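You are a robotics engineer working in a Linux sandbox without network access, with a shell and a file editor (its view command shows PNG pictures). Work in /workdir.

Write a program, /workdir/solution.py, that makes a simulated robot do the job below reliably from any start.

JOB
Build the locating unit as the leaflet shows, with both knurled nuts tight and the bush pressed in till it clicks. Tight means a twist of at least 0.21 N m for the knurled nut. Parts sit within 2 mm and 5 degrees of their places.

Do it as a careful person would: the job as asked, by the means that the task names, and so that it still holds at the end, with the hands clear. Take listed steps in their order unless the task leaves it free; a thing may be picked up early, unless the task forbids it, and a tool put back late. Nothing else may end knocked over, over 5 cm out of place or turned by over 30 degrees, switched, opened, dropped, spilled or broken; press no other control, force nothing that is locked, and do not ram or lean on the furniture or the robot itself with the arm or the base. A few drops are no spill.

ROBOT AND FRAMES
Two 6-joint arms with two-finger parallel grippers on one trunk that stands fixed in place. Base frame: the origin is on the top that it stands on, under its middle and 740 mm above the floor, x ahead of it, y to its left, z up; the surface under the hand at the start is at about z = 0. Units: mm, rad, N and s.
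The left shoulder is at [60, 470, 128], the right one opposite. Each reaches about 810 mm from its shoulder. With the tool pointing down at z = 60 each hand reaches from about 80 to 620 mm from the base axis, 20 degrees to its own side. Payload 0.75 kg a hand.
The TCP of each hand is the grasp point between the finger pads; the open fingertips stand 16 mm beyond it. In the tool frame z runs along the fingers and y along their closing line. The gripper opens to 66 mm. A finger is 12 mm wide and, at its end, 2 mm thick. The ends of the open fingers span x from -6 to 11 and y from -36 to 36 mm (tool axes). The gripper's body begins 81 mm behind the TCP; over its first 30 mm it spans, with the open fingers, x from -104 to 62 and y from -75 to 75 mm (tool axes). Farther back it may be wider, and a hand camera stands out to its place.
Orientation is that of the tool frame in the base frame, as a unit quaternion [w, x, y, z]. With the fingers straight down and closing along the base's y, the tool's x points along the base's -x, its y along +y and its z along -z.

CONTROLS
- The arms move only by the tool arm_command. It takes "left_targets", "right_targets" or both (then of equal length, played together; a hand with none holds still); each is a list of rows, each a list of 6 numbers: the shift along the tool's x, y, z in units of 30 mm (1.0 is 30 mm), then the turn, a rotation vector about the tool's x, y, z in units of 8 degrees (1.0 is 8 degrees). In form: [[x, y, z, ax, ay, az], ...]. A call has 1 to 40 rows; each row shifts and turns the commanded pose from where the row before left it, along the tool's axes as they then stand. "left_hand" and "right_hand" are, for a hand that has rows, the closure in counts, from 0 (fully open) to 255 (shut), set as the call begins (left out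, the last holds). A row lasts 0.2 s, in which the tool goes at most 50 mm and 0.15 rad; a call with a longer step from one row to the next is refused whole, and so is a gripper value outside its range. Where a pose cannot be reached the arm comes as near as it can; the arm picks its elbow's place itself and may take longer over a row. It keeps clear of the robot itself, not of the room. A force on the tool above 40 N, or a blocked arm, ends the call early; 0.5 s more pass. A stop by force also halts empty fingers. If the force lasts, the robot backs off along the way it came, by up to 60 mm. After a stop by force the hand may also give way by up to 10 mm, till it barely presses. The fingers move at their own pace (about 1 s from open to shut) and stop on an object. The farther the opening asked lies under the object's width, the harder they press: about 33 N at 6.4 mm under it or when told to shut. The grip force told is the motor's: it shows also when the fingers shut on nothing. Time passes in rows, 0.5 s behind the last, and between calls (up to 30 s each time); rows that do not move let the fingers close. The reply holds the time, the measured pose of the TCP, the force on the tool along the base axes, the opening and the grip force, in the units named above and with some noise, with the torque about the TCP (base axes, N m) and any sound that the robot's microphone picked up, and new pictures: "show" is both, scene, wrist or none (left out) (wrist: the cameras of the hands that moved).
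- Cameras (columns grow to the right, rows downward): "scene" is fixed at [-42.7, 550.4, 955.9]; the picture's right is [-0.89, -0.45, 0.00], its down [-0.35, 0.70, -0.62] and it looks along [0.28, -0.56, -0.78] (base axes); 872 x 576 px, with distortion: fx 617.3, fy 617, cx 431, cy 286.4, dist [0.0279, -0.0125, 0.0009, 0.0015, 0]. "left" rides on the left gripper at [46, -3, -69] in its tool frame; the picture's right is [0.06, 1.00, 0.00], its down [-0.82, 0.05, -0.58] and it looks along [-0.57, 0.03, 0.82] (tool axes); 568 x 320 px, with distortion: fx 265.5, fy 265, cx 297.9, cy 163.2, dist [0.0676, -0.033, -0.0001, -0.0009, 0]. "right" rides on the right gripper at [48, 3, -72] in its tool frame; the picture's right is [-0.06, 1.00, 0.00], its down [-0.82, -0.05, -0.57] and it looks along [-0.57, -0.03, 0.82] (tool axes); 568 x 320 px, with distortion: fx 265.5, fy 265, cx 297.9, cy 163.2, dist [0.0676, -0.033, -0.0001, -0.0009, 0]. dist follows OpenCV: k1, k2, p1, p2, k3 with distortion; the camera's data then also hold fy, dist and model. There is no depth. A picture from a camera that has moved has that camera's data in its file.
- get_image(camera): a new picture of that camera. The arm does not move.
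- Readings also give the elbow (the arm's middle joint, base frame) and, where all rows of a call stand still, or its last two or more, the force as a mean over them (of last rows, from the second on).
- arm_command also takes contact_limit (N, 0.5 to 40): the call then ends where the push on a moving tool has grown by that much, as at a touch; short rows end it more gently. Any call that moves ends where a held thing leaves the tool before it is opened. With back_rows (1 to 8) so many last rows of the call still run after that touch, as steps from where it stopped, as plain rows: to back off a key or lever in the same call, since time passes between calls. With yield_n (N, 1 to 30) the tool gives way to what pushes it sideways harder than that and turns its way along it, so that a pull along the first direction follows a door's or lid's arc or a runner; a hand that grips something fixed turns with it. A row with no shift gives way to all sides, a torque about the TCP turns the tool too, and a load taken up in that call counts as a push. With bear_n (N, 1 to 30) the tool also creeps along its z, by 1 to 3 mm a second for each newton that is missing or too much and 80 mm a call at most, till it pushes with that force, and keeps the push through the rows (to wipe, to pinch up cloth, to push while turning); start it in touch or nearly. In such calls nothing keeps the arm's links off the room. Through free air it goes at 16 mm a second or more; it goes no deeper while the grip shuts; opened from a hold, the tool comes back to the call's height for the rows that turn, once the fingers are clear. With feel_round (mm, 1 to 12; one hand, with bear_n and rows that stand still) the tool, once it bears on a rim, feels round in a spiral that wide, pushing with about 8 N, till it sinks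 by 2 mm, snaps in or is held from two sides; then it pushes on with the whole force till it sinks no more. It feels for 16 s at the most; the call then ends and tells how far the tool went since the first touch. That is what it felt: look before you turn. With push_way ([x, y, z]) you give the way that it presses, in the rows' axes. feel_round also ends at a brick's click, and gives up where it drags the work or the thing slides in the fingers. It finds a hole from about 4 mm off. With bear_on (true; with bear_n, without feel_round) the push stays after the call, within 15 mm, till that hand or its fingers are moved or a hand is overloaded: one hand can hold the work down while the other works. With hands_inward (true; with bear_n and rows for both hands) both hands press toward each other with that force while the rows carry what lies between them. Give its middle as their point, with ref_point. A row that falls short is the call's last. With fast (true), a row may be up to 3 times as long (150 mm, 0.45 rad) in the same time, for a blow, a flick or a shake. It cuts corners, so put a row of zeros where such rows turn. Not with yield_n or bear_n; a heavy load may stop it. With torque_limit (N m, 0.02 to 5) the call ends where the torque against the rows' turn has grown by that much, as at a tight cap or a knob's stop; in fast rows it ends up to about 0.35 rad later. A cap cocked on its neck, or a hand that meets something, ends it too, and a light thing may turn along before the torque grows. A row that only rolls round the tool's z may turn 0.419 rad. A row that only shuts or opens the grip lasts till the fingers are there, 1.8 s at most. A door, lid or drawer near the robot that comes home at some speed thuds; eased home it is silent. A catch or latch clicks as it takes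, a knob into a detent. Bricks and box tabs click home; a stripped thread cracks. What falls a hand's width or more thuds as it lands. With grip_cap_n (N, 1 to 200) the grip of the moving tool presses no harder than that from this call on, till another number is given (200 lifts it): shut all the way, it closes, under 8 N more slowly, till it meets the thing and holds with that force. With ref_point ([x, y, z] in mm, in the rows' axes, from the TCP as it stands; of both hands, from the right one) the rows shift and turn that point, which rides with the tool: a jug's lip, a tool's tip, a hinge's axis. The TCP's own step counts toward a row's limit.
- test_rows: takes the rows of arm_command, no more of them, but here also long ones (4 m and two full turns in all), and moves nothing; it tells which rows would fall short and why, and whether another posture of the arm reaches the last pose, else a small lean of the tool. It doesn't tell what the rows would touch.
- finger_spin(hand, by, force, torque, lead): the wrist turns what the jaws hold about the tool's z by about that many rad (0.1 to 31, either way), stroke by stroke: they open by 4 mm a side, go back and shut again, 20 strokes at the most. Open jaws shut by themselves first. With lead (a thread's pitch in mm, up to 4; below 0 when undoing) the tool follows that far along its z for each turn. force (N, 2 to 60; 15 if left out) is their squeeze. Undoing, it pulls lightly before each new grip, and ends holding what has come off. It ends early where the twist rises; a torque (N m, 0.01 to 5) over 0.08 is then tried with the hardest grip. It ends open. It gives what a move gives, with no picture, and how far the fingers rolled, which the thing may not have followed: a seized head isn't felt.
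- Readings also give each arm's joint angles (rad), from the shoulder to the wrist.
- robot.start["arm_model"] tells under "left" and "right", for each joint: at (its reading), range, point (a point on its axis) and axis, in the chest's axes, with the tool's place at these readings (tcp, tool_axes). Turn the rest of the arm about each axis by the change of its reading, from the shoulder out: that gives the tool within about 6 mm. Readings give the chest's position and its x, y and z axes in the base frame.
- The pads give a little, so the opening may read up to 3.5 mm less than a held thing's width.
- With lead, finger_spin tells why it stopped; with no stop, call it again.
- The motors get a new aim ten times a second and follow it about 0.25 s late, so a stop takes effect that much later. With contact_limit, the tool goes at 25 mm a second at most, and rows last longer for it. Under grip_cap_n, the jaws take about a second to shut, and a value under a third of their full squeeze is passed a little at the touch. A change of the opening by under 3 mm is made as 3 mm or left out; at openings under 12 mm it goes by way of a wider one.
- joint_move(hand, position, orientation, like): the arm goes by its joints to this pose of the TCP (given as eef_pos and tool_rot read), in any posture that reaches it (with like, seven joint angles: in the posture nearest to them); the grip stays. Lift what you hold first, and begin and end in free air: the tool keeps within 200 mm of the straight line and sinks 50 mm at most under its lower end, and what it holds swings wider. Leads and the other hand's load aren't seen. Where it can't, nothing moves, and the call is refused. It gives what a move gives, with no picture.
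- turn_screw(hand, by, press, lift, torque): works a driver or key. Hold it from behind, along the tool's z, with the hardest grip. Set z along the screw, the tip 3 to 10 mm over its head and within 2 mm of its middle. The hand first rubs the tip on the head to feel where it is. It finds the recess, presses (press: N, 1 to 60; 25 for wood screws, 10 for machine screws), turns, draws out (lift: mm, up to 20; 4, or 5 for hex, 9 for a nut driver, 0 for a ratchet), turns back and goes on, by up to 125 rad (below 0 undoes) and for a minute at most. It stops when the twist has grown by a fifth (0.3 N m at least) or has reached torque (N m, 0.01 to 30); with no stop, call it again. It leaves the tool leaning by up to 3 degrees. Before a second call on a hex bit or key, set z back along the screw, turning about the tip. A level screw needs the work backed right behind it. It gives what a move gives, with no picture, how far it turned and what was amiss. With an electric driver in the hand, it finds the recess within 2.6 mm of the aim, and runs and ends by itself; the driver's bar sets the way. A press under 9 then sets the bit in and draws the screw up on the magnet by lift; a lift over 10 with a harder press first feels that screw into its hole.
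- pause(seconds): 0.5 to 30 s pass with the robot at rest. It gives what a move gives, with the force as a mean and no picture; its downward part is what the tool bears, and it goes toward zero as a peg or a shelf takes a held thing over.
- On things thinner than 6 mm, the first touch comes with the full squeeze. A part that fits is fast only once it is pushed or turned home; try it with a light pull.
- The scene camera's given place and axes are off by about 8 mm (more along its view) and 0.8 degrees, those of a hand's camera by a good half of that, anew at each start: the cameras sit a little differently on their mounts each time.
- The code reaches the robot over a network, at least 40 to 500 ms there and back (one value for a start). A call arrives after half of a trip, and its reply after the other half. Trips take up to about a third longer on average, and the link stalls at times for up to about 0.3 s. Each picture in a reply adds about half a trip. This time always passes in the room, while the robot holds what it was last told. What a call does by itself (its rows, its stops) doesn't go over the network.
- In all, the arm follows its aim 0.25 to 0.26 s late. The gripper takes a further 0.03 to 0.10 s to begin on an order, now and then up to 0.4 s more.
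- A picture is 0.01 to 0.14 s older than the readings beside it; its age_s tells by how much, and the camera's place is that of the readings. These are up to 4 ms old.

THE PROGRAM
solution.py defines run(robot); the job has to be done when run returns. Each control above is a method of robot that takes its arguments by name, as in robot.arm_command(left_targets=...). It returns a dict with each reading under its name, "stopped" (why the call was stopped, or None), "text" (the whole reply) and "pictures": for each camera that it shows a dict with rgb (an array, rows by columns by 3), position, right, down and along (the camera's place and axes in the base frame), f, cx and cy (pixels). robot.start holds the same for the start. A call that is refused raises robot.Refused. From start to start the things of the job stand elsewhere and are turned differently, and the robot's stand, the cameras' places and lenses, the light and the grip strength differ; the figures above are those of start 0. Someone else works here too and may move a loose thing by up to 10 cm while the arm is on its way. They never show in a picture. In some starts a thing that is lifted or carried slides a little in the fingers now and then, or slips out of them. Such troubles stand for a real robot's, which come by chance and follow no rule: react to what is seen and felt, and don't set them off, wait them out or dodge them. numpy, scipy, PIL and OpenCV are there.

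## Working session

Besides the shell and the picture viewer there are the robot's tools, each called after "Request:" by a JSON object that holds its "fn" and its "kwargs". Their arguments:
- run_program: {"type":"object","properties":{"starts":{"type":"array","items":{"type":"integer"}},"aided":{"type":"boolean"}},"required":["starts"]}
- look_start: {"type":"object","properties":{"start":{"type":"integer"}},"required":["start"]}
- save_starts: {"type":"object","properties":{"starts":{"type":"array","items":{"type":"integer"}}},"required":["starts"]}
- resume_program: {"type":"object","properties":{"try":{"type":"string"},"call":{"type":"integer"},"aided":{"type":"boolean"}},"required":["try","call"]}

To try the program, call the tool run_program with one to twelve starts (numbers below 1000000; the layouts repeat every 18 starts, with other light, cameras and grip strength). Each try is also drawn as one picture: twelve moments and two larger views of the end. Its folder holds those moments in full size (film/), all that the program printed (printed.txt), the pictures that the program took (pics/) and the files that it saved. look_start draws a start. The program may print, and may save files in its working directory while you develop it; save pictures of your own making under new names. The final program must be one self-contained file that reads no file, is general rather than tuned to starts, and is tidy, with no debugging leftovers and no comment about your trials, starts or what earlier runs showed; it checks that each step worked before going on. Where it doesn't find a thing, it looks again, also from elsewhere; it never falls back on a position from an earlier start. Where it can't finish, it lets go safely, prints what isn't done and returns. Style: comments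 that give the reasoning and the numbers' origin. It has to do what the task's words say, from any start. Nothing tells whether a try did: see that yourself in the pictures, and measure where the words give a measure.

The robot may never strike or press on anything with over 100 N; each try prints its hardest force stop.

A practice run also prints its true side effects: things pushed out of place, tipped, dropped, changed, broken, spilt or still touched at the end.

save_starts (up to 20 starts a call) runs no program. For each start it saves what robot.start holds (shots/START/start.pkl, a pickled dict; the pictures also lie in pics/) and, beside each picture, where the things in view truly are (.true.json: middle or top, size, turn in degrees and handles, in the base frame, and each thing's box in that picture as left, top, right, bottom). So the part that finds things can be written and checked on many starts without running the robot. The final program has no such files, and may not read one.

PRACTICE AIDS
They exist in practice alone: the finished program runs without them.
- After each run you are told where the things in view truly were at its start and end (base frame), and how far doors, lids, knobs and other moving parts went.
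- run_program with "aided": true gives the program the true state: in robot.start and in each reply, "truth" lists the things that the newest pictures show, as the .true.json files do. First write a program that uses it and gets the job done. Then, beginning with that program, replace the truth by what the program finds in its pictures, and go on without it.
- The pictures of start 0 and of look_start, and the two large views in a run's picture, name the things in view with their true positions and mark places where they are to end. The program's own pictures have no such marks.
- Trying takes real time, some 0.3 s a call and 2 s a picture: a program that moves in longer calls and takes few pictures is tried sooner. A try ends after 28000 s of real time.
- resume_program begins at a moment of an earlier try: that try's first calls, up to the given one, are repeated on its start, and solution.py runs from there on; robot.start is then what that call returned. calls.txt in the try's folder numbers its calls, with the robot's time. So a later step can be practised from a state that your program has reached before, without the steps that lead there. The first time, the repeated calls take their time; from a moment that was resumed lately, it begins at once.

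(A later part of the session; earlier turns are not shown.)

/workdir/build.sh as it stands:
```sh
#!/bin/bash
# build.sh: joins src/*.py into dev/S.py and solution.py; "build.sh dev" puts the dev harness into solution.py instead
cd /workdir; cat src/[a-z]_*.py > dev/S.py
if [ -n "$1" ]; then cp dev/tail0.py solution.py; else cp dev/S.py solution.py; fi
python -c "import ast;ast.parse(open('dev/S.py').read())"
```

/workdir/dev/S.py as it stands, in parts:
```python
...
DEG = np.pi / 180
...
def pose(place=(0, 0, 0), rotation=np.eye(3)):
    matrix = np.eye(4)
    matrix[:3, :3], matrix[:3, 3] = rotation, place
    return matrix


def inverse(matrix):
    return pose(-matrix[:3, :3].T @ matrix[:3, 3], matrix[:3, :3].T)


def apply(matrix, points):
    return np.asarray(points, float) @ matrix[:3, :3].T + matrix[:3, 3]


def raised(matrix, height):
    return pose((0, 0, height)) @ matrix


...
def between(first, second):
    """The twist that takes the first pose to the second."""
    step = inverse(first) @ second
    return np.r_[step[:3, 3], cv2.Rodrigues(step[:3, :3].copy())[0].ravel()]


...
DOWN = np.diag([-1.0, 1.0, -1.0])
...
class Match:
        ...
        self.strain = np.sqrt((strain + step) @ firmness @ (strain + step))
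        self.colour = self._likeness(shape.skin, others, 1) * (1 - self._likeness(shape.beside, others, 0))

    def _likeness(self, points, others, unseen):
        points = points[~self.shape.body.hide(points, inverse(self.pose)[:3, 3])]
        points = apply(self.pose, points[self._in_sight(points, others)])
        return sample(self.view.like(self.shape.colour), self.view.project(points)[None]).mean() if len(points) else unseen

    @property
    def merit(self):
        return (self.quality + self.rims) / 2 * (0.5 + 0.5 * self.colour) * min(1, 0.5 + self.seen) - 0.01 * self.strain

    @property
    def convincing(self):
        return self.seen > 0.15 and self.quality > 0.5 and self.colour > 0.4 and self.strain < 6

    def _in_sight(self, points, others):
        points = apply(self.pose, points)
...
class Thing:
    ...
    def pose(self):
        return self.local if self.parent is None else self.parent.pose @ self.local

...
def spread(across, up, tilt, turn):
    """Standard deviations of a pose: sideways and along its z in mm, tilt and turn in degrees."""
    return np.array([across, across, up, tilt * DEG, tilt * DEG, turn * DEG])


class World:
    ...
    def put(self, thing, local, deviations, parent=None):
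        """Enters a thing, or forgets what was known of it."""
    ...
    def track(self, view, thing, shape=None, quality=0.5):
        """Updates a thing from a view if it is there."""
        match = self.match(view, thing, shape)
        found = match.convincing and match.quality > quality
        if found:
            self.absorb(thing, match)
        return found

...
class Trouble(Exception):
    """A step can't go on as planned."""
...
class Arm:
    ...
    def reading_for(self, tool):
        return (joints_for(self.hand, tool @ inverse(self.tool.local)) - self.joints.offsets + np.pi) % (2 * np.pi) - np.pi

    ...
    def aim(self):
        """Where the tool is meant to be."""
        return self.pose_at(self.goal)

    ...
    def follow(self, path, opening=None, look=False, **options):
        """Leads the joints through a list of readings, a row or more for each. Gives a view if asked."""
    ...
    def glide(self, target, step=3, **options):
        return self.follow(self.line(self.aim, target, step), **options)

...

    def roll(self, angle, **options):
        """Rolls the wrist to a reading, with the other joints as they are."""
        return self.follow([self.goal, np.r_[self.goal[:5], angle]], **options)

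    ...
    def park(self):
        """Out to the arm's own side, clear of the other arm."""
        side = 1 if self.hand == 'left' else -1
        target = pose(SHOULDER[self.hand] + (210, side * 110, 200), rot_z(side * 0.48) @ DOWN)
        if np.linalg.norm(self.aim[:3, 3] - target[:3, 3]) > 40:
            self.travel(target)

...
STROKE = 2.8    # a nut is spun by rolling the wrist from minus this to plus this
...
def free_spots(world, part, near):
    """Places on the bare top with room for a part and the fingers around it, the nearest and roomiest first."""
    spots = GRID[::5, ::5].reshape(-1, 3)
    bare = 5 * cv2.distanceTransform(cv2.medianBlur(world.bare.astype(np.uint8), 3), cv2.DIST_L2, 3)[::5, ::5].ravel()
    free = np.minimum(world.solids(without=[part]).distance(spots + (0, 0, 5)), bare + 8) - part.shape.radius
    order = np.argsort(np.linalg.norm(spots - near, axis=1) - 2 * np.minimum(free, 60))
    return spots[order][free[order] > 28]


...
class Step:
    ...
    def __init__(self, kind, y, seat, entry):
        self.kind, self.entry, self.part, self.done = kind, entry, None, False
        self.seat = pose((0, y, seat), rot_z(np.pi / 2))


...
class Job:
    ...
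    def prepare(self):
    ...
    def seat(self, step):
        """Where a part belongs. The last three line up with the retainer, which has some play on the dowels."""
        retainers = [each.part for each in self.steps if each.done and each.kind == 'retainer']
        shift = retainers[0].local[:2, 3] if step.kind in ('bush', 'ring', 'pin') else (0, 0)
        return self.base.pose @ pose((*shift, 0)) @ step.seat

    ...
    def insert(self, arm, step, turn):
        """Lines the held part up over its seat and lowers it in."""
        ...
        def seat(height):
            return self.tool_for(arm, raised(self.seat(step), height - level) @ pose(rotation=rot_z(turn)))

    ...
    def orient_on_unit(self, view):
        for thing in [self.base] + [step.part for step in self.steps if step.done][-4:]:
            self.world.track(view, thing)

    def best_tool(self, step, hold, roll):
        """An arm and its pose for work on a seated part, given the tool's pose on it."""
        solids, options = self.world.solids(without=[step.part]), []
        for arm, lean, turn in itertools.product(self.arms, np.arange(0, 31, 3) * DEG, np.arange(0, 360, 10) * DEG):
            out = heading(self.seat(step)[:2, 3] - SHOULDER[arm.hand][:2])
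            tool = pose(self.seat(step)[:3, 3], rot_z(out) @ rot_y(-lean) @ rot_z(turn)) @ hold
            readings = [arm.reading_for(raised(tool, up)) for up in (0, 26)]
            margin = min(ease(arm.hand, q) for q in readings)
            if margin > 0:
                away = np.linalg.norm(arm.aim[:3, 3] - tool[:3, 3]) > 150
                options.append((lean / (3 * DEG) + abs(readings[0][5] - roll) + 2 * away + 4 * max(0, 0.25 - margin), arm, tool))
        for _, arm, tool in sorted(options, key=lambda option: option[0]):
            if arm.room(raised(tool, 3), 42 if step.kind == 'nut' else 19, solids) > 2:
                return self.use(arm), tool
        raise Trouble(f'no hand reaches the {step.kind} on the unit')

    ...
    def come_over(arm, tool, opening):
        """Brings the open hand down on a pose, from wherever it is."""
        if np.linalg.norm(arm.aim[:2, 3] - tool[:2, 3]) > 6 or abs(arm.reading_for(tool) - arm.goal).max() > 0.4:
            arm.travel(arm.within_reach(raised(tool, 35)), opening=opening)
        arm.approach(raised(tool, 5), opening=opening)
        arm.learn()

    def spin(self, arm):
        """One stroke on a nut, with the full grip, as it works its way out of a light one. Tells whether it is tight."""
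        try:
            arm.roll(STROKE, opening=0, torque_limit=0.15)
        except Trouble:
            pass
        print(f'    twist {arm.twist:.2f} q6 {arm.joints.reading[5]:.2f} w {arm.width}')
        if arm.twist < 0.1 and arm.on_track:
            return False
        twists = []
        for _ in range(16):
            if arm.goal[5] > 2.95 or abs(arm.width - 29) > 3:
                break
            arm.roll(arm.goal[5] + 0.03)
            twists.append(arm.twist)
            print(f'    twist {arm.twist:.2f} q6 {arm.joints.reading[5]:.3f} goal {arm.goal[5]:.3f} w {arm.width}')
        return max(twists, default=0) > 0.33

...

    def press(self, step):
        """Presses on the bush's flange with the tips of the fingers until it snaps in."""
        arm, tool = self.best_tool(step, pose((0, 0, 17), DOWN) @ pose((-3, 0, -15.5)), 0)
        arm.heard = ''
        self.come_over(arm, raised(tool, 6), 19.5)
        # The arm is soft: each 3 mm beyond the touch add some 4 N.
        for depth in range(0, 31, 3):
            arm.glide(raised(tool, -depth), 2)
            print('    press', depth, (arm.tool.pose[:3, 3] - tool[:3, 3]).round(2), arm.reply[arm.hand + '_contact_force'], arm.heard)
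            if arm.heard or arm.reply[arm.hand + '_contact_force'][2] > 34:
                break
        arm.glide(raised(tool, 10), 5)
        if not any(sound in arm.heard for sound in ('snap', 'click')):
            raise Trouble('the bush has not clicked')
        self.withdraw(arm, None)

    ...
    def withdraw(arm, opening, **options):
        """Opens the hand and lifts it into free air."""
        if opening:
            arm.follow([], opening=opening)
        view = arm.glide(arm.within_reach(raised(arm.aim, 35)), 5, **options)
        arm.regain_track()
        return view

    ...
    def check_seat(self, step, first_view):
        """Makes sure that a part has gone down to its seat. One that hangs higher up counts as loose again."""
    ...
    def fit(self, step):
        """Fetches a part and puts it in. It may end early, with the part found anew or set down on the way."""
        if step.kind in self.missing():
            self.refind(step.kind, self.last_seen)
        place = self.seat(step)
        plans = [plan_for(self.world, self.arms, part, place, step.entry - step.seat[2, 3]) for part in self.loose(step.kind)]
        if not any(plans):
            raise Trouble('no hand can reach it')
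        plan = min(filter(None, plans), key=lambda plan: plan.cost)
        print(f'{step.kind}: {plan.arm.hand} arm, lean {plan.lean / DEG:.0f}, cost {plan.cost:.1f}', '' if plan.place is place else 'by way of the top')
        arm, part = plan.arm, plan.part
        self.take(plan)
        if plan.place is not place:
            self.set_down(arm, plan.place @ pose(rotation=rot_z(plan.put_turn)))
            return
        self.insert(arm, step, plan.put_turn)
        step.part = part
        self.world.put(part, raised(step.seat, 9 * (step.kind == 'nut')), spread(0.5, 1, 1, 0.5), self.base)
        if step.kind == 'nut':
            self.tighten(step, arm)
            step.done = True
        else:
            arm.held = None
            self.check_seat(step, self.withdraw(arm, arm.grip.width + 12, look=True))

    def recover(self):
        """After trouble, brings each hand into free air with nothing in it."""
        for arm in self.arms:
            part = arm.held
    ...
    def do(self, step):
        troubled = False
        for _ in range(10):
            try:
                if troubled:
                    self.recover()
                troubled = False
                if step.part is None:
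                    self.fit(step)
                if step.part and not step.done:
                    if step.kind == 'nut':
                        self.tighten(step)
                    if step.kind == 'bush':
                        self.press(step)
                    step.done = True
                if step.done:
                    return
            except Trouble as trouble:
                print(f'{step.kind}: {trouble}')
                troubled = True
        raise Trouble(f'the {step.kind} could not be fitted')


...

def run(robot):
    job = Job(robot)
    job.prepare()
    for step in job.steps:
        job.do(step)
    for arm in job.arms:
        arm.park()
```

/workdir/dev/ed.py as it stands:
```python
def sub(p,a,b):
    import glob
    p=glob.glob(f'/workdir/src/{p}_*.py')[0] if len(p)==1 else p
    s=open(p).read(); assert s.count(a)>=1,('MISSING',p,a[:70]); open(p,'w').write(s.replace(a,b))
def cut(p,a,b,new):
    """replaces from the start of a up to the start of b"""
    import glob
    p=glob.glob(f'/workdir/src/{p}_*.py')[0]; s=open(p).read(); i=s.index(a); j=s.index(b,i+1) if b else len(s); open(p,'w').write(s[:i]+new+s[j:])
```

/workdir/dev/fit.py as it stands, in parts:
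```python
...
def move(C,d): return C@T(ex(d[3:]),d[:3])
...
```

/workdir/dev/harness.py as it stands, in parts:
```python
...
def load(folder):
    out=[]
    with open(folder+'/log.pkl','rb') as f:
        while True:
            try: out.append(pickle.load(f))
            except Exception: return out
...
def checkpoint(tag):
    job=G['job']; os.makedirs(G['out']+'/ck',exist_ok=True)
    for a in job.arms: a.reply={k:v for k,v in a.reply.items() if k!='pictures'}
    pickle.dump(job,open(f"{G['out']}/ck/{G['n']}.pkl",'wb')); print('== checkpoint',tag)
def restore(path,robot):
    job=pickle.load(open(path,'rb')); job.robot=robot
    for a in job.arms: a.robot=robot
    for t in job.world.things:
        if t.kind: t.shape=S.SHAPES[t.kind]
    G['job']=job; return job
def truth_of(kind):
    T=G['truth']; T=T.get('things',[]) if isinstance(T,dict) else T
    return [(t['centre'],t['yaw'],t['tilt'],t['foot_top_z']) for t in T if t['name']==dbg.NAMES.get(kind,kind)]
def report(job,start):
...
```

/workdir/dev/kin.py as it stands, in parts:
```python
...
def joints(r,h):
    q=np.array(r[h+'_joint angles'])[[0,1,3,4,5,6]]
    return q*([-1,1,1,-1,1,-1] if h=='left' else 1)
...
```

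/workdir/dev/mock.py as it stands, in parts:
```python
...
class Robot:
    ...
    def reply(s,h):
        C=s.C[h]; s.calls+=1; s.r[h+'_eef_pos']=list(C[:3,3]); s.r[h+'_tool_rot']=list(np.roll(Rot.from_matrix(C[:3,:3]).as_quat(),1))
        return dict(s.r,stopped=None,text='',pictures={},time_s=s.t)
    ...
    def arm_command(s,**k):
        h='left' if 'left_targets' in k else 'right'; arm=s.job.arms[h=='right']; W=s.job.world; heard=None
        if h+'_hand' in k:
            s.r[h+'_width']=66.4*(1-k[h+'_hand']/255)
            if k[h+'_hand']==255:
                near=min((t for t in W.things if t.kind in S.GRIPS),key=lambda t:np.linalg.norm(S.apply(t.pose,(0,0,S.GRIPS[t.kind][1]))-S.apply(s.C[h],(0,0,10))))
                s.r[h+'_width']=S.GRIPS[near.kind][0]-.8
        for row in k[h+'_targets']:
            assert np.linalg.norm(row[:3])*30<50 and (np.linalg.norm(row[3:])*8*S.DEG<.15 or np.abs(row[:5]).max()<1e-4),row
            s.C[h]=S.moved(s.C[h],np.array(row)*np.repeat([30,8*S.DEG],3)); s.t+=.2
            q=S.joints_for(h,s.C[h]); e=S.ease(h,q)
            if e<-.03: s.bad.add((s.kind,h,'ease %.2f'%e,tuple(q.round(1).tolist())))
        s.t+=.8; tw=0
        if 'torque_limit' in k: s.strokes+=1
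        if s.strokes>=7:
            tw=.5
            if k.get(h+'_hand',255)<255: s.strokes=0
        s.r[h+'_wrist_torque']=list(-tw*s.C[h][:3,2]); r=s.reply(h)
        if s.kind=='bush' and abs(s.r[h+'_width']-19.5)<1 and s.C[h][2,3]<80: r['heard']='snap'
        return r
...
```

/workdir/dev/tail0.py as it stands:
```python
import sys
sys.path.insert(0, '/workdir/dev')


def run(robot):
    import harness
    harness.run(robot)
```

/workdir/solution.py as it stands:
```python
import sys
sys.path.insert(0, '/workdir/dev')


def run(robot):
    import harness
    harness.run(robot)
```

```bash
cd /workdir && ls runs/013_start0 runs/013_start0/film | head -50; cat runs/013_start0/calls.txt | tail -5; python - <<'E'
import sys; sys.path.insert(0,'dev')
import harness as H
L=H.load('runs/013_start0')
print(L[-1][3]['text'][:1500]); print(L[-1][3]['truth'])
E
```

```text
runs/013_start0:
calls.txt
ck
film
film.png
log.pkl
ov
pics
printed.txt
solution.py

runs/013_start0/film:
00_543s.png
01_543s.png
02_573s.png
03_573s.png
04_604s.png
05_604s.png
06_639s.png
07_639s.png
08_673s.png
09_673s.png
10_695s.png
11_695s.png
236 687.9 s arm_command
237 689.3 s arm_command
238 690.6 s arm_command
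239 691.9 s arm_command
240 694.5 s arm_command
time_s: 694.5
left_eef_pos: [266.4, 579.9, 330.5]
left_tool_rot: [0.004, -0.261, 0.965, 0.006]
left_contact_force: [-0.2, -0.2, -0.9]
left_wrist_torque: [0.01, 0.04, -0.02]
left_width: 51.7
left_finger_force: 0.0
left_joint angles: [-0.482, -0.363, 0.0, 1.592, -0.009, 1.904, 0.042]
left_elbow: [15.0, 447.0, 430.0]
right_eef_pos: [338.8, -2.0, 130.2]
right_tool_rot: [-0.017, 0.831, 0.556, -0.005]
right_contact_force: [-10.6, -18.4, -5.6]
right_wrist_torque: [0.3, -0.06, 0.02]
right_width: 41.8
right_finger_force: 0.0
right_joint angles: [1.019, 0.73, 0.0, 0.782, 0.037, 1.625, 2.985]
right_elbow: [187.9, -261.9, 311.8]
right joints allow a turn about the tool's z of: [0.0, -5.934]
chest position: [0.0, -0.1, 128.0]
chest axes: [[1.0, 0.0, 0.0], [0.0, 1.0, 0.0], [0.0, 0.0, 1.0]]
[{'name': 'riser block', 'centre': [340.0, -50.0, 39.0], 'size': [124.0, 40.0, 30.0], 'yaw': -90.0, 'tilt': 0, 'foot_top_z': [24.0, 54.0]}, {'name': 'blue shim', 'centre': [340.0, -49.0, 57.0], 'size': [124.0, 40.0, 5.0], 'yaw': 89.0, 'tilt': 0, 'foot_top_z': [54.0, 59.0]}, {'name': 'red shim', 'centre': [340.0, -49.0, 61.0], 'size': [124.0, 40.0, 3.0], 'yaw': 89.0, 'tilt': 0, 'foot_top_z': [59.0, 62.0]}, {'name': 'pin retainer', 'centre': [340.0, -49.0, 69.0], 'size': [124.0, 40.0, 14.0], 'yaw': -91.0, 'tilt': 0, 'foot_top_z': [62.0, 76.0]}, {'name': 'dowel', 'centre': [340.0, -24.0, 37.0], 'size': [12.0, 12.0, 65.0], 'yaw': 157.0, 'tilt': 0, 'foot_top_z': [4.0, 69.0]}, {'name': 'thick washer', 'centre': [340.0, -97.0, 78.0], 'size': [26.0, 26.0, 4.0], 'yaw': 148.0, 'tilt': 0, 'foot_top_z': [76.0, 80.0]}, {'name': 'thick washer', 'centre': [340.0, -2.0, 78.0], 'size': [26.0, 26.0, 4.0], 'yaw': 147.0, 'tilt': 0, 'foot_top_z': [76.0, 80.0]}, {'name': 'rest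 ring', 'centre': [205.0, -12.0, 6.0], 'size': [34.0, 34.0, 12.0], 'yaw': 122.0, 'tilt': 0, 'foot_top_z': [0.0, 12.0]}, {'name': 'bullet nose pin', 'centre': [317.0, -227.0, 37.0], 'size': [23.0, 23.0, 74.0], 'yaw': 113.0, 'tilt': 0, 'foot_top_z': [0.0, 74.0]}, {'name': 'knurled nut', 'centre': [340.0, -2.0, 90.0], 'size': [30.0, 30.0, 20.0], 'yaw': -11.0, 'tilt': 0, 'foot_top_z': [80.0, 100.0]}, {'name': 'knurled nut', 'centre': [379.0, -296.0, 32.0], 'size': [30.0, 30.0, 20.0], 'yaw': 101.0, 'tilt': 0, 'foot_top_z': [22.0, 42.0]}, {'name': 'pin bush', 'centre': [391.0, -360.0, 31.0], 'size': [28.0, 28.0, 17.0], 'yaw': 101.0, 'tilt': 0, 'foot_top_z': [22.0, 39.0]}, {'name': 'leaflet', 'centre': [664.0, -21.0, 133.0], 'size': [420.0, 193.0, 265.0], 'yaw': -89.0, 'tilt': 0, 'foot_top_z': [0.0, 265.0]}, {'name': 'green shim', 'centre': [242.0, 313.0, 22.0], 'size': [124.0, 40.0, 4.0], 'yaw': -60.0, 'tilt': 0, 'foot_top_z': [20.0, 24.0]}, {'name': 'parts board', 'centre': [419.0, -319.0, 19.0], 'size': [260.0, 150.0, 37.0], 'yaw': -79.0, 'tilt': 0, 'foot_top_z': [0.0, 37.0]}, {'name': 'shim rest', 'centre': [242.0, 313.0, 10.0], 'size': [80.0, 220.0, 20.0], 'yaw': -60.0, 'tilt': 0, 'foot_top_z': [0.0, 20.0]}]
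```

```bash
cd /workdir && export OMP_NUM_THREADS=1 OPENBLAS_NUM_THREADS=1; python - <<'E'
import sys; sys.path.insert(0,'dev')
from ed import *
cut('e','    def roll(self','    @property\n    def twist','''    def relax(self, tool):
        """Aims at a pose with no allowance for friction: the joints stay put, and give way alike to all sides."""
        self.goal = np.r_[self.reading_for(tool)[:5], self.goal[5]]
        self.way[:5], self.bias = 0, np.zeros(6)

    def roll(self, angle, pace=0.4, wait=1, **options):
        """Rolls the wrist to a reading by so much a row, after some rows in which the fingers can move."""
        angles = np.linspace(self.goal[5], angle, int(abs(angle - self.goal[5]) / pace) + 2)[1:]
        return self.follow([self.goal] * wait + [np.r_[self.goal[:5], each] for each in angles], **options)

''')
cut('g','    def spin(self','    def press(self','''    def spin(self, arm, step):
        """One stroke on a nut, with the full grip, as it works its way out of a light one. Tells whether it is tight."""
        start, twists = arm.joints.reading[5], []
        if step.twist > SEATED:
            arm.follow([], opening=0)
        else:
            # A stop comes a quarter of a second late, so the last turns are made slowly.
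            try:
                arm.roll(STROKE, 0.4 if step.rise > 2.4 else 0.16, opening=0, torque_limit=0.2)
            except Trouble:
                pass
            step.rise = max(step.rise - (arm.joints.reading[5] - start) * PITCH / (2 * np.pi), 0)
            print(f'    twist {arm.twist:.2f} q6 {arm.joints.reading[5]:.2f} w {arm.width} rise {step.rise:.1f}')
            if arm.on_track and arm.twist < SEATED:
                return False
        # On the washer the twist grows by about 1 N m a radian; it is read after each small turn.
        while arm.goal[5] < 2.92 and (len(twists) < 3 or max(twists[-2:]) > SEATED):
            arm.roll(arm.goal[5] + 0.05, wait=0)
            twists.append(arm.twist)
            print(f'    twist {arm.twist:.2f} q6 {arm.joints.reading[5]:.3f} goal {arm.goal[5]:.3f} w {arm.width}')
            if sum(twists[-2:]) > 2 * TIGHT[1] or sum(twist > TIGHT[0] for twist in twists) >= 6:
                return True
        step.twist = max(twists[-2:], default=arm.twist)
        return False

    def start_thread(self, arm, step, turn):
        """Turns the held nut on the stud until a light pull no longer lifts it."""
        for _ in range(3):
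            step.rise, step.twist = THREAD, 0
            self.spin(arm, step)
            height = arm.tool.pose[2, 3]
            arm.glide(raised(arm.aim, height - arm.aim[2, 3] + 8), 4)
            print(f'    pulled {arm.tool.pose[2, 3] - height:.1f}', arm.reply[arm.hand + '_contact_force'])
            if arm.tool.pose[2, 3] < height + 4:
                return
            self.withdraw(arm, None)
            self.insert(arm, step, turn)
        raise Trouble('the nut does not take on the thread')

    def tighten(self, step, arm=None):
        """Screws a nut down, stroke by stroke; an arm that has just started it on the thread goes on."""
        nut = step.part
        for _ in range(14):
            # The fingertips end 4 mm over the nut's foot, so the pads cover its knurl.
            hold = pose((0, 0, step.rise + 20), DOWN)
            if arm:
                arm.relax(self.seat(step) @ hold)
                view = arm.roll(-STROKE, wait=3, opening=42, look=True)
                self.orient_on_unit(view)
                self.world.put(nut, raised(step.seat, step.rise), spread(0.4, 1.5, 0.7, 0.5), self.base)
                found = self.world.track(view, nut)
                miss = apply(inverse(arm.tool.pose), (self.seat(step) @ hold)[:3, 3])
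                print(f'    stroke: found {found} nut at {between(step.seat, nut.local).round(2)} tool miss {miss.round(1)}')
            if not arm or np.linalg.norm(miss[:2]) > 4 or abs(miss[2]) > 4.5:
                arm, tool = self.best_tool(step, hold, -STROKE)
                self.come_over(arm, tool, 42)
                arm.glide(tool)
                arm.relax(tool)
            tight = self.spin(arm, step)
            if tight:
                return self.withdraw(arm, 42, look=True)
            if not arm.on_track:
                self.withdraw(arm, 42)
                arm = None
        raise Trouble('the nut does not get tight')

''')
sub('g',"""        self.kind, self.entry, self.part, self.done = kind, entry, None, False
""","""        self.kind, self.entry, self.part, self.done = kind, entry, None, False
        self.rise = self.twist = 0.0    # of a nut: how far it has yet to go, and the last twist on it
""")
sub('g',"""        step.part = part
        self.world.put(part, raised(step.seat, 9 * (step.kind == 'nut')), spread(0.5, 1, 1, 0.5), self.base)
        if step.kind == 'nut':
            self.tighten(step, arm)
            step.done = True
        else:
            arm.held = None
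            self.check_seat(step, self.withdraw(arm, arm.grip.width + 12, look=True))
""","""        if step.kind == 'nut':
            self.start_thread(arm, step, plan.put_turn)
        step.part, arm.held = part, None
        self.world.put(part, raised(step.seat, step.rise), spread(0.5, 1, 1, 0.5), self.base)
        if step.kind == 'nut':
            self.check_seat(step, self.tighten(step, arm))
            step.done = True
        else:
            self.check_seat(step, self.withdraw(arm, arm.grip.width + 12, look=True))
""")
sub('g',"""                        self.tighten(step)
""","""                        self.check_seat(step, self.tighten(step))
""")
sub('g',"for arm, lean, turn in itertools.product(self.arms, np.arange(0, 31, 3) * DEG, np.arange(0, 360, 10) * DEG):",
"""leans = [0] if step.kind == 'nut' else np.arange(0, 31, 3) * DEG
        for arm, lean, turn in itertools.product(self.arms, leans, np.arange(0, 360, 10) * DEG):""")
sub('g',"""

def run(robot):""","""# A nut starts on the thread 9 mm over its seat and goes down by 1.5 mm a turn.
THREAD, PITCH = 9.0, 1.5
# Twists as read, which is with up to 0.08 N m of the wrist's own friction. Over SEATED the nut bears on its washer.
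# It is turned to the higher of TIGHT; the lower, still over the 0.21 N m asked, will do where the fingers slip.
SEATED, TIGHT = 0.15, (0.3, 0.42)


def run(robot):""")
sub('f',"cv2.DIST_L2, 3)[::5, ::5].ravel()","cv2.DIST_L2, 3)[::5, ::5].ravel().clip(0, 99)")
E
cat > dev/cfg.py <<'E'
import S, numpy as np, traceback
RESUME=None   # path of a checkpoint
UPTO=99
def install(H):
    do=S.Job.do
    def _do(s,step):
        H.checkpoint(step.kind); do(s,step)
        t=min(H.truth_of(step.kind),key=lambda t:np.linalg.norm(np.array(t[0][:2])-step.part.pose[:2,3]),default=None)
        H.print('   TRUTH',step.kind,t,'seat',s.seat(step)[:3,3].round(1))
    S.Job.do=_do
def main(H,robot):
    if RESUME:
        job=H.restore(RESUME,robot); H.G['n']=int(RESUME.split('/')[-1][:-4])
    else:
        job=S.Job(robot); job.prepare(); H.report(job,H.G['start'])
    for step in job.steps[:UPTO]:
        if not step.done: job.do(step)
    H.checkpoint('end')
    for a in job.arms: a.park()
    H.print('ALL DONE')
E
grep -n "strokes" dev/mock.py
```

```text
10:        s.start=pickle.load(open(f'/workdir/shots/{i}/start.pkl','rb')); s.r={k:v for k,v in s.start.items() if k not in('pictures',)}; s.t=0; s.strokes=0; s.low=1e9; s.calls=0
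29:        if 'torque_limit' in k: s.strokes+=1
30:        if s.strokes>=7:
32:            if k.get(h+'_hand',255)<255: s.strokes=0
```

```bash
cd /workdir && export OMP_NUM_THREADS=1 OPENBLAS_NUM_THREADS=1; python - <<'E'
import sys; sys.path.insert(0,'dev')
from ed import *
sub('g',"height - arm.aim[2, 3] + 8), 4)","height - arm.aim[2, 3] + 9), 4)")
sub('/workdir/dev/mock.py',"""        if s.kind=='bush' and""","""        if s.kind=='nut' and s.strokes==1 and s.r[h+'_width']<31 and 'torque_limit' not in k: r[h+'_eef_pos']=list(s.C[h][:3,3]-(0,0,9))
        if s.kind=='bush' and""")
E
./build.sh dev && python dev/mock.py 0 3 9 13
```

```text
0 741s 273 calls  dow:R0/0.0 dow:R0/0.2 ris:R0/1.0 blu:L-10/1.3 red:L-10/1.3 ret:L-10/1.7 was:R0/0.6 was:R0/0.6 nut:R0/0.4 nut:R0/0.4 bus:R0/0.6 rin:R0/0.8 pin:R0/0.0 []
3 743s 272 calls  dow:R0/0.0 dow:R0/0.2 ris:L-10/1.6 blu:L-10/1.3 red:L-10/1.3 ret:L-10/1.6 was:R0/0.7 was:R0/0.6 nut:R0/0.4 nut:R0/0.4 bus:R0/0.6 rin:R0/0.9 pin:R-35/4.1 []
9 912s 307 calls  dow:L-10/2.0 dow:R-20/2.7 ris:L-25/3.8 blu:L0/0.8 red:L0/0.8 ret:L0/0.7 was:R-25/4.3 was:R-5/2.2 nut:R0/6.0>L0/0.5 nut:R0/6.4>L0/0.9 bus:R-10/3.0 rin:R-10/2.3 pin:R-45/5.3 []
13 753s 273 calls  dow:R0/0.0 dow:R0/0.2 ris:R0/1.8 blu:L-10/1.5 red:L-10/1.6 ret:L-10/1.7 was:R0/0.6 was:R0/0.6 nut:R0/0.4 nut:R0/0.4 bus:R0/0.6 rin:R0/0.0 pin:R0/0.3 []
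```

Request:
{"fn": "run_program", "kwargs": {"starts": [1,3,4,5,6,7,8,9,10,11,12,13], "aided": true}}

```text
start 1: the program ran to its end; ended at 1106 s after 265 calls; force stops 0; side effects: none; picture: runs/014_start1/film.png
truly, at the start (base frame, mm): riser block middle [91.0, 143.0, 15.0], turned 129.0 degrees; blue shim middle [355.0, 496.0, 23.0], turned -79.0 degrees; red shim middle [207.0, 468.0, 22.0], turned -79.0 degrees; pin retainer middle [328.0, 305.0, 7.0], turned 101.0 degrees; dowel middle [406.0, -72.0, 38.0], turned 92.0 degrees; thick washer middle [412.0, -257.0, 36.0], turned 92.0 degrees; dowel middle [408.0, -132.0, 38.0], turned 92.0 degrees; thick washer middle [337.0, -260.0, 36.0], turned 92.0 degrees; rest ring middle [449.0, -369.0, 6.0], turned 89.0 degrees; bullet nose pin middle [121.0, 33.0, 37.0], turned -101.0 degrees; knurled nut middle [331.0, -65.0, 32.0], turned 92.0 degrees; knurled nut middle [333.0, -130.0, 32.0], turned 92.0 degrees; pin bush middle [335.0, -195.0, 31.0], turned 92.0 degrees; parts board middle [369.0, -159.0, 19.0], turned -88.0 degrees; leaflet middle [646.0, 146.0, 133.0], turned -95.0 degrees; green shim middle [281.0, 482.0, 22.0], turned -79.0 degrees
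truly, at the end (base frame, mm): riser block middle [340.0, 100.0, 39.0], turned 90.0 degrees; blue shim middle [340.0, 100.0, 57.0], turned -90.0 degrees; red shim middle [207.0, 468.0, 22.0], turned -79.0 degrees; pin retainer middle [328.0, 305.0, 7.0], turned 101.0 degrees; dowel middle [340.0, 126.0, 37.0], turned -137.0 degrees; thick washer middle [412.0, -257.0, 36.0], turned 92.0 degrees; dowel middle [340.0, 74.0, 37.0], turned 3.0 degrees; thick washer middle [337.0, -260.0, 36.0], turned 92.0 degrees; rest ring middle [449.0, -369.0, 6.0], turned 89.0 degrees; bullet nose pin middle [121.0, 33.0, 37.0], turned -101.0 degrees; knurled nut middle [331.0, -65.0, 32.0], turned 92.0 degrees; knurled nut middle [333.0, -130.0, 32.0], turned 92.0 degrees; pin bush middle [335.0, -195.0, 31.0], turned 92.0 degrees; parts board middle [369.0, -159.0, 19.0], turned -88.0 degrees; green shim middle [281.0, 482.0, 22.0], turned -79.0 degrees; shim rest middle [281.0, 482.0, 10.0], turned -79.0 degrees
, lag -0.47, off [-0.31 -0.26] [2.4, -3.4, 3.2]
[92 330s]     lowered to 55.0, lag -0.46, off [-0.27 -0.33] [2.3, -3.6, 2.6]
[93 331s]     lowered to 45.0, lag 0.04, off [-0.05 -0.19] [1.7, -2.7, 3.4]
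[94 333s]     lowered to 35.0, lag 0.25, off [-0.02 -0.17] [1.9, -3.4, 2.5]
[95 335s]     lowered to 22.5, lag 0.98, off [ 0.05 -0.15] [2.6, -4.0, 5.1]
[96 336s]     end: part at [-0.55 -0.01 -1.39 -0.   -0.   -0.  ]
[98 341s]     seated at [ 0.15  0.09 -1.38] [ 0.4  0.2 -0.3]
[98 341s]    TRUTH riser ([340.0, 100.0, 39.0], 90.0, 0, [24.0, 54.0]) seat [341.4 105.   23.7]
[98 341s] == checkpoint blue shim
[98 341s] blue shim: left arm, lean 0, cost 0.2 
[108 372s]     over the seat, off by [-0.29  0.86  1.35] mm [0.17 0.04 0.02] deg
[109 375s]     over the seat, off by [ 0.08 -0.18  0.03] mm [-0.09 -0.06  0.03] deg
[110 377s]     lowered to 85.0, lag -0.61, off [-0.08  0.42] [1.5, -2.8, 5.3]
[111 379s]     lowered to 75.0, lag -0.89, off [-0.51  0.13] [-0.4, -0.6, 4.2]
[112 381s]     lowered to 65.0, lag -1.20, off [-0.27  0.14] [-0.4, -1.3, 4.8]
[113 382s]     lowered to 56.0, lag -0.10, off [-0.41  0.02] [3.6, -4.5, 9.9]
[114 384s]     end: part at [-0.49 -0.06  1.54  0.   -0.01 -0.  ]
[116 389s]     seated at [ 0.66 -0.32  0.  ] [ 0.3  0.7 -0.2]
[116 389s]    TRUTH blue shim ([340.0, 100.0, 57.0], -90.0, 0, [54.0, 59.0]) seat [341.6 104.9  53.8]
[116 389s] == checkpoint red shim
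[130 456s] red shim: the red shim was not found
[145 528s] red shim: the red shim was not found
[160 600s] red shim: the red shim was not found
[175 672s] red shim: the red shim was not found
[190 744s] red shim: the red shim was not found
[205 817s] red shim: the red shim was not found
[220 889s] red shim: the red shim was not found
[235 961s] red shim: the red shim was not found
[250 1033s] red shim: the red shim was not found
[265 1105s] red shim: the red shim was not found
[265 1105s] Traceback (most recent call last):
  File "/workdir/dev/harness.py", line 102, in run
    try: cfg.main(sys.modules[__name__],Proxy(robot))
         ~~~~~~~~^^^^^^^^^^^^^^^^^^^^^^^^^^^^^^^^^^^^
  File "/workdir/dev/cfg.py", line 17, in main
    if not step.done: job.do(step)
                      ~~~~~~^^^^^^
  File "/workdir/dev/cfg.py", line 7, in _do
    H.checkpoint(step.kind); do(s,step)
                             ~~^^^^^^^^
  File "/workdir/dev/S.py", line 1624, in do
    raise Trouble(f'the {step.kind} could not be fitted')
S.Trouble: the red shim could not be fitted

[265 1105s] cpu 44 s

start 3: the program ran to its end; ended at 1147 s after 315 calls; force stops 0; side effects: none; picture: runs/014_start3/film.png
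truly, at the start (base frame, mm): riser block middle [440.0, 56.0, 15.0], turned 112.0 degrees; blue shim middle [485.0, 309.0, 23.0], turned -70.0 degrees; red shim middle [343.0, 259.0, 22.0], turned -70.0 degrees; pin retainer middle [244.0, 97.0, 7.0], turned 4.0 degrees; dowel middle [335.0, -242.0, 38.0], turned 88.0 degrees; thick washer middle [328.0, -427.0, 36.0], turned 88.0 degrees; dowel middle [333.0, -302.0, 38.0], turned 88.0 degrees; thick washer middle [253.0, -424.0, 36.0], turned 88.0 degrees; rest ring middle [171.0, -94.0, 6.0], turned 86.0 degrees; bullet nose pin middle [28.0, -130.0, 37.0], turned -156.0 degrees; knurled nut middle [260.0, -229.0, 32.0], turned 88.0 degrees; knurled nut middle [258.0, -294.0, 32.0], turned 88.0 degrees; pin bush middle [255.0, -359.0, 31.0], turned 88.0 degrees; parts board middle [292.0, -325.0, 19.0], turned -92.0 degrees; green shim middle [414.0, 284.0, 22.0], turned -70.0 degrees; leaflet middle [609.0, -82.0, 133.0], turned -94.0 degrees
truly, at the end (base frame, mm): riser block middle [340.0, -50.0, 39.0], turned 90.0 degrees; blue shim middle [340.0, -50.0, 57.0], turned 90.0 degrees; red shim middle [340.0, -50.0, 61.0], turned 90.0 degrees; pin retainer middle [340.0, -50.0, 69.0], turned 90.0 degrees; dowel middle [340.0, -76.0, 37.0], turned -65.0 degrees; thick washer middle [328.0, -427.0, 36.0], turned 88.0 degrees; dowel middle [340.0, -24.0, 37.0], turned 136.0 degrees; thick washer middle [253.0, -424.0, 36.0], turned 88.0 degrees; rest ring middle [171.0, -94.0, 6.0], turned 86.0 degrees; bullet nose pin middle [28.0, -130.0, 37.0], turned -156.0 degrees; knurled nut middle [260.0, -229.0, 32.0], turned 88.0 degrees; knurled nut middle [258.0, -294.0, 32.0], turned 88.0 degrees; pin bush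 middle [255.0, -359.0, 31.0], turned 88.0 degrees; parts board middle [292.0, -325.0, 19.0], turned -92.0 degrees; leaflet middle [609.0, -82.0, 133.0], turned -94.0 degrees; folding rule middle [690.0, -500.0, 17.0], turned -84.0 degrees
over the seat, off by [ 0.42 -0.32 -0.65] mm [-0.04 -0.24  0.  ] deg
[140 482s]     lowered to 85.0, lag -1.29, off [ 0.28 -0.08] [15.4, -27.8, 3.0]
[141 483s]     lowered to 75.0, lag 2.72, off [ 0.07 -0.24] [7.6, -13.1, 1.3]
[142 485s]     lowered to 64.0, lag -1.75, off [-0.24  0.02] [0.1, -0.9, 6.5]
[143 486s]     end: part at [-0.54 -0.09  3.52 -0.    0.01 -0.  ]
[145 490s]     seated at [-1.02 -0.03  0.34] [-0.  -0.6  0.2]
[145 490s]    TRUTH red shim ([340.0, -50.0, 61.0], 90.0, 0, [59.0, 62.0]) seat [345.9 -50.5  58.2]
[145 490s] == checkpoint retainer
[145 490s] retainer: left arm, lean -15, cost 1.9 
[155 518s]     over the seat, off by [ 0.98 -1.96  5.03] mm [-0.29 -0.1   0.01] deg
[156 521s]     over the seat, off by [ 0.9  -0.54  1.01] mm [-0.05  0.04  0.18] deg
[157 524s]     over the seat, off by [ 0.96  0.38 -7.39] mm [ 0.4  -0.51  0.25] deg
[158 526s]     lowered to 85.0, lag -6.98, off [1.06 0.15] [3.9, -7.3, 0.6]
[159 528s]     lowered to 75.0, lag -3.88, off [ 0.75 -0.34] [2.9, -4.7, 1.5]
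[160 529s]     lowered to 65.0, lag -3.07, off [ 0.15 -0.59] [1.6, -2.8, 2.4]
[161 530s]     lowered to 61.0, lag 0.48, off [ 0.17 -0.66] [8.2, -11.8, 12.6]
[162 532s]     end: part at [-0.22 -0.59 -0.08 -0.   -0.   -0.  ]
[164 536s]     seated at [-0.43 -0.6   0.47] [ 0.2  0.4 -0. ]
[164 536s]    TRUTH retainer ([340.0, -50.0, 69.0], 90.0, 0, [62.0, 76.0]) seat [346.  -50.6  61.2]
[164 536s] == checkpoint washer
[180 605s] washer: the washer was not found
[195 666s] washer: the washer was not found
[210 726s] washer: the washer was not found
[225 786s] washer: the washer was not found
[240 846s] washer: the washer was not found
[255 906s] washer: the washer was not found
[270 966s] washer: the washer was not found
[285 1026s] washer: the washer was not found
[300 1086s] washer: the washer was not found
[315 1146s] washer: the washer was not found
[315 1146s] Traceback (most recent call last):
  File "/workdir/dev/harness.py", line 102, in run
    try: cfg.main(sys.modules[__name__],Proxy(robot))
         ~~~~~~~~^^^^^^^^^^^^^^^^^^^^^^^^^^^^^^^^^^^^
  File "/workdir/dev/cfg.py", line 17, in main
    if not step.done: job.do(step)
                      ~~~~~~^^^^^^
  File "/workdir/dev/cfg.py", line 7, in _do
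    H.checkpoint(step.kind); do(s,step)
                             ~~^^^^^^^^
  File "/workdir/dev/S.py", line 1624, in do
    raise Trouble(f'the {step.kind} could not be fitted')
S.Trouble: the washer could not be fitted

[315 1146s] cpu 104 s

start 4: the program ran to its end; ended at 1070 s after 353 calls; force stops 0; side effects: none; picture: runs/014_start4/film.png
truly, at the start (base frame, mm): riser block middle [125.0, 180.0, 15.0], turned -95.0 degrees; blue shim middle [405.0, 439.0, 23.0], turned -90.0 degrees; red shim middle [255.0, 439.0, 22.0], turned -90.0 degrees; pin retainer middle [357.0, 266.0, 7.0], turned -46.0 degrees; dowel middle [250.0, -156.0, 38.0], turned 99.0 degrees; thick washer middle [279.0, -339.0, 36.0], turned 99.0 degrees; dowel middle [259.0, -215.0, 38.0], turned 99.0 degrees; thick washer middle [205.0, -350.0, 36.0], turned 99.0 degrees; rest ring middle [128.0, 25.0, 6.0], turned 78.0 degrees; bullet nose pin middle [310.0, -58.0, 37.0], turned -101.0 degrees; knurled nut middle [174.0, -158.0, 32.0], turned 99.0 degrees; knurled nut middle [184.0, -222.0, 32.0], turned 99.0 degrees; pin bush middle [195.0, -286.0, 31.0], turned 99.0 degrees; leaflet middle [544.0, 97.0, 133.0], turned -92.0 degrees; parts board middle [224.0, -246.0, 19.0], turned -81.0 degrees; green shim middle [330.0, 439.0, 22.0], turned -90.0 degrees
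truly, at the end (base frame, mm): riser block middle [240.0, 50.0, 39.0], turned -90.0 degrees; blue shim middle [240.0, 50.0, 57.0], turned -90.0 degrees; red shim middle [240.0, 50.0, 60.0], turned -90.0 degrees; pin retainer middle [240.0, 50.0, 69.0], turned -90.0 degrees; dowel middle [240.0, 24.0, 37.0], turned -36.0 degrees; dowel middle [240.0, 76.0, 37.0], turned 146.0 degrees; thick washer middle [240.0, 2.0, 78.0], turned 125.0 degrees; rest ring middle [240.0, 50.0, 86.0], turned 109.0 degrees; bullet nose pin middle [240.0, 50.0, 102.0], turned 154.0 degrees; knurled nut middle [240.0, 2.0, 90.0], turned 143.0 degrees; knurled nut middle [240.0, 98.0, 90.0], turned -88.0 degrees; pin bush middle [240.0, 50.0, 72.0], turned 142.0 degrees; green shim middle [330.0, 439.0, 22.0], turned -90.0 degrees; shim rest middle [330.0, 439.0, 10.0], turned -90.0 degrees
0.29  2.43] [-0.7 -0.3 -0. ]
[302 933s]     press 0 [-1.95  1.17  6.76] [4.3, 13.9, 2.5] 
[303 934s]     press 3 [-1.74  1.56  4.45] [7.3, 20.5, 4.2] 
[304 935s]     press 6 [-1.63  1.75  2.85] [6.2, 19.2, 4.2] 
[305 937s]     press 9 [-1.53  1.83  1.21] [1.2, 6.1, 17.5] 
[306 938s]     press 12 [-1.43  1.82  1.21] [-2.0, -3.5, 15.8] 
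[307 939s]     press 15 [-1.32  1.92  1.2 ] [3.0, 7.3, 23.2] 
[308 941s]     press 18 [-1.22  1.92  1.2 ] [2.4, 8.6, 26.5] 
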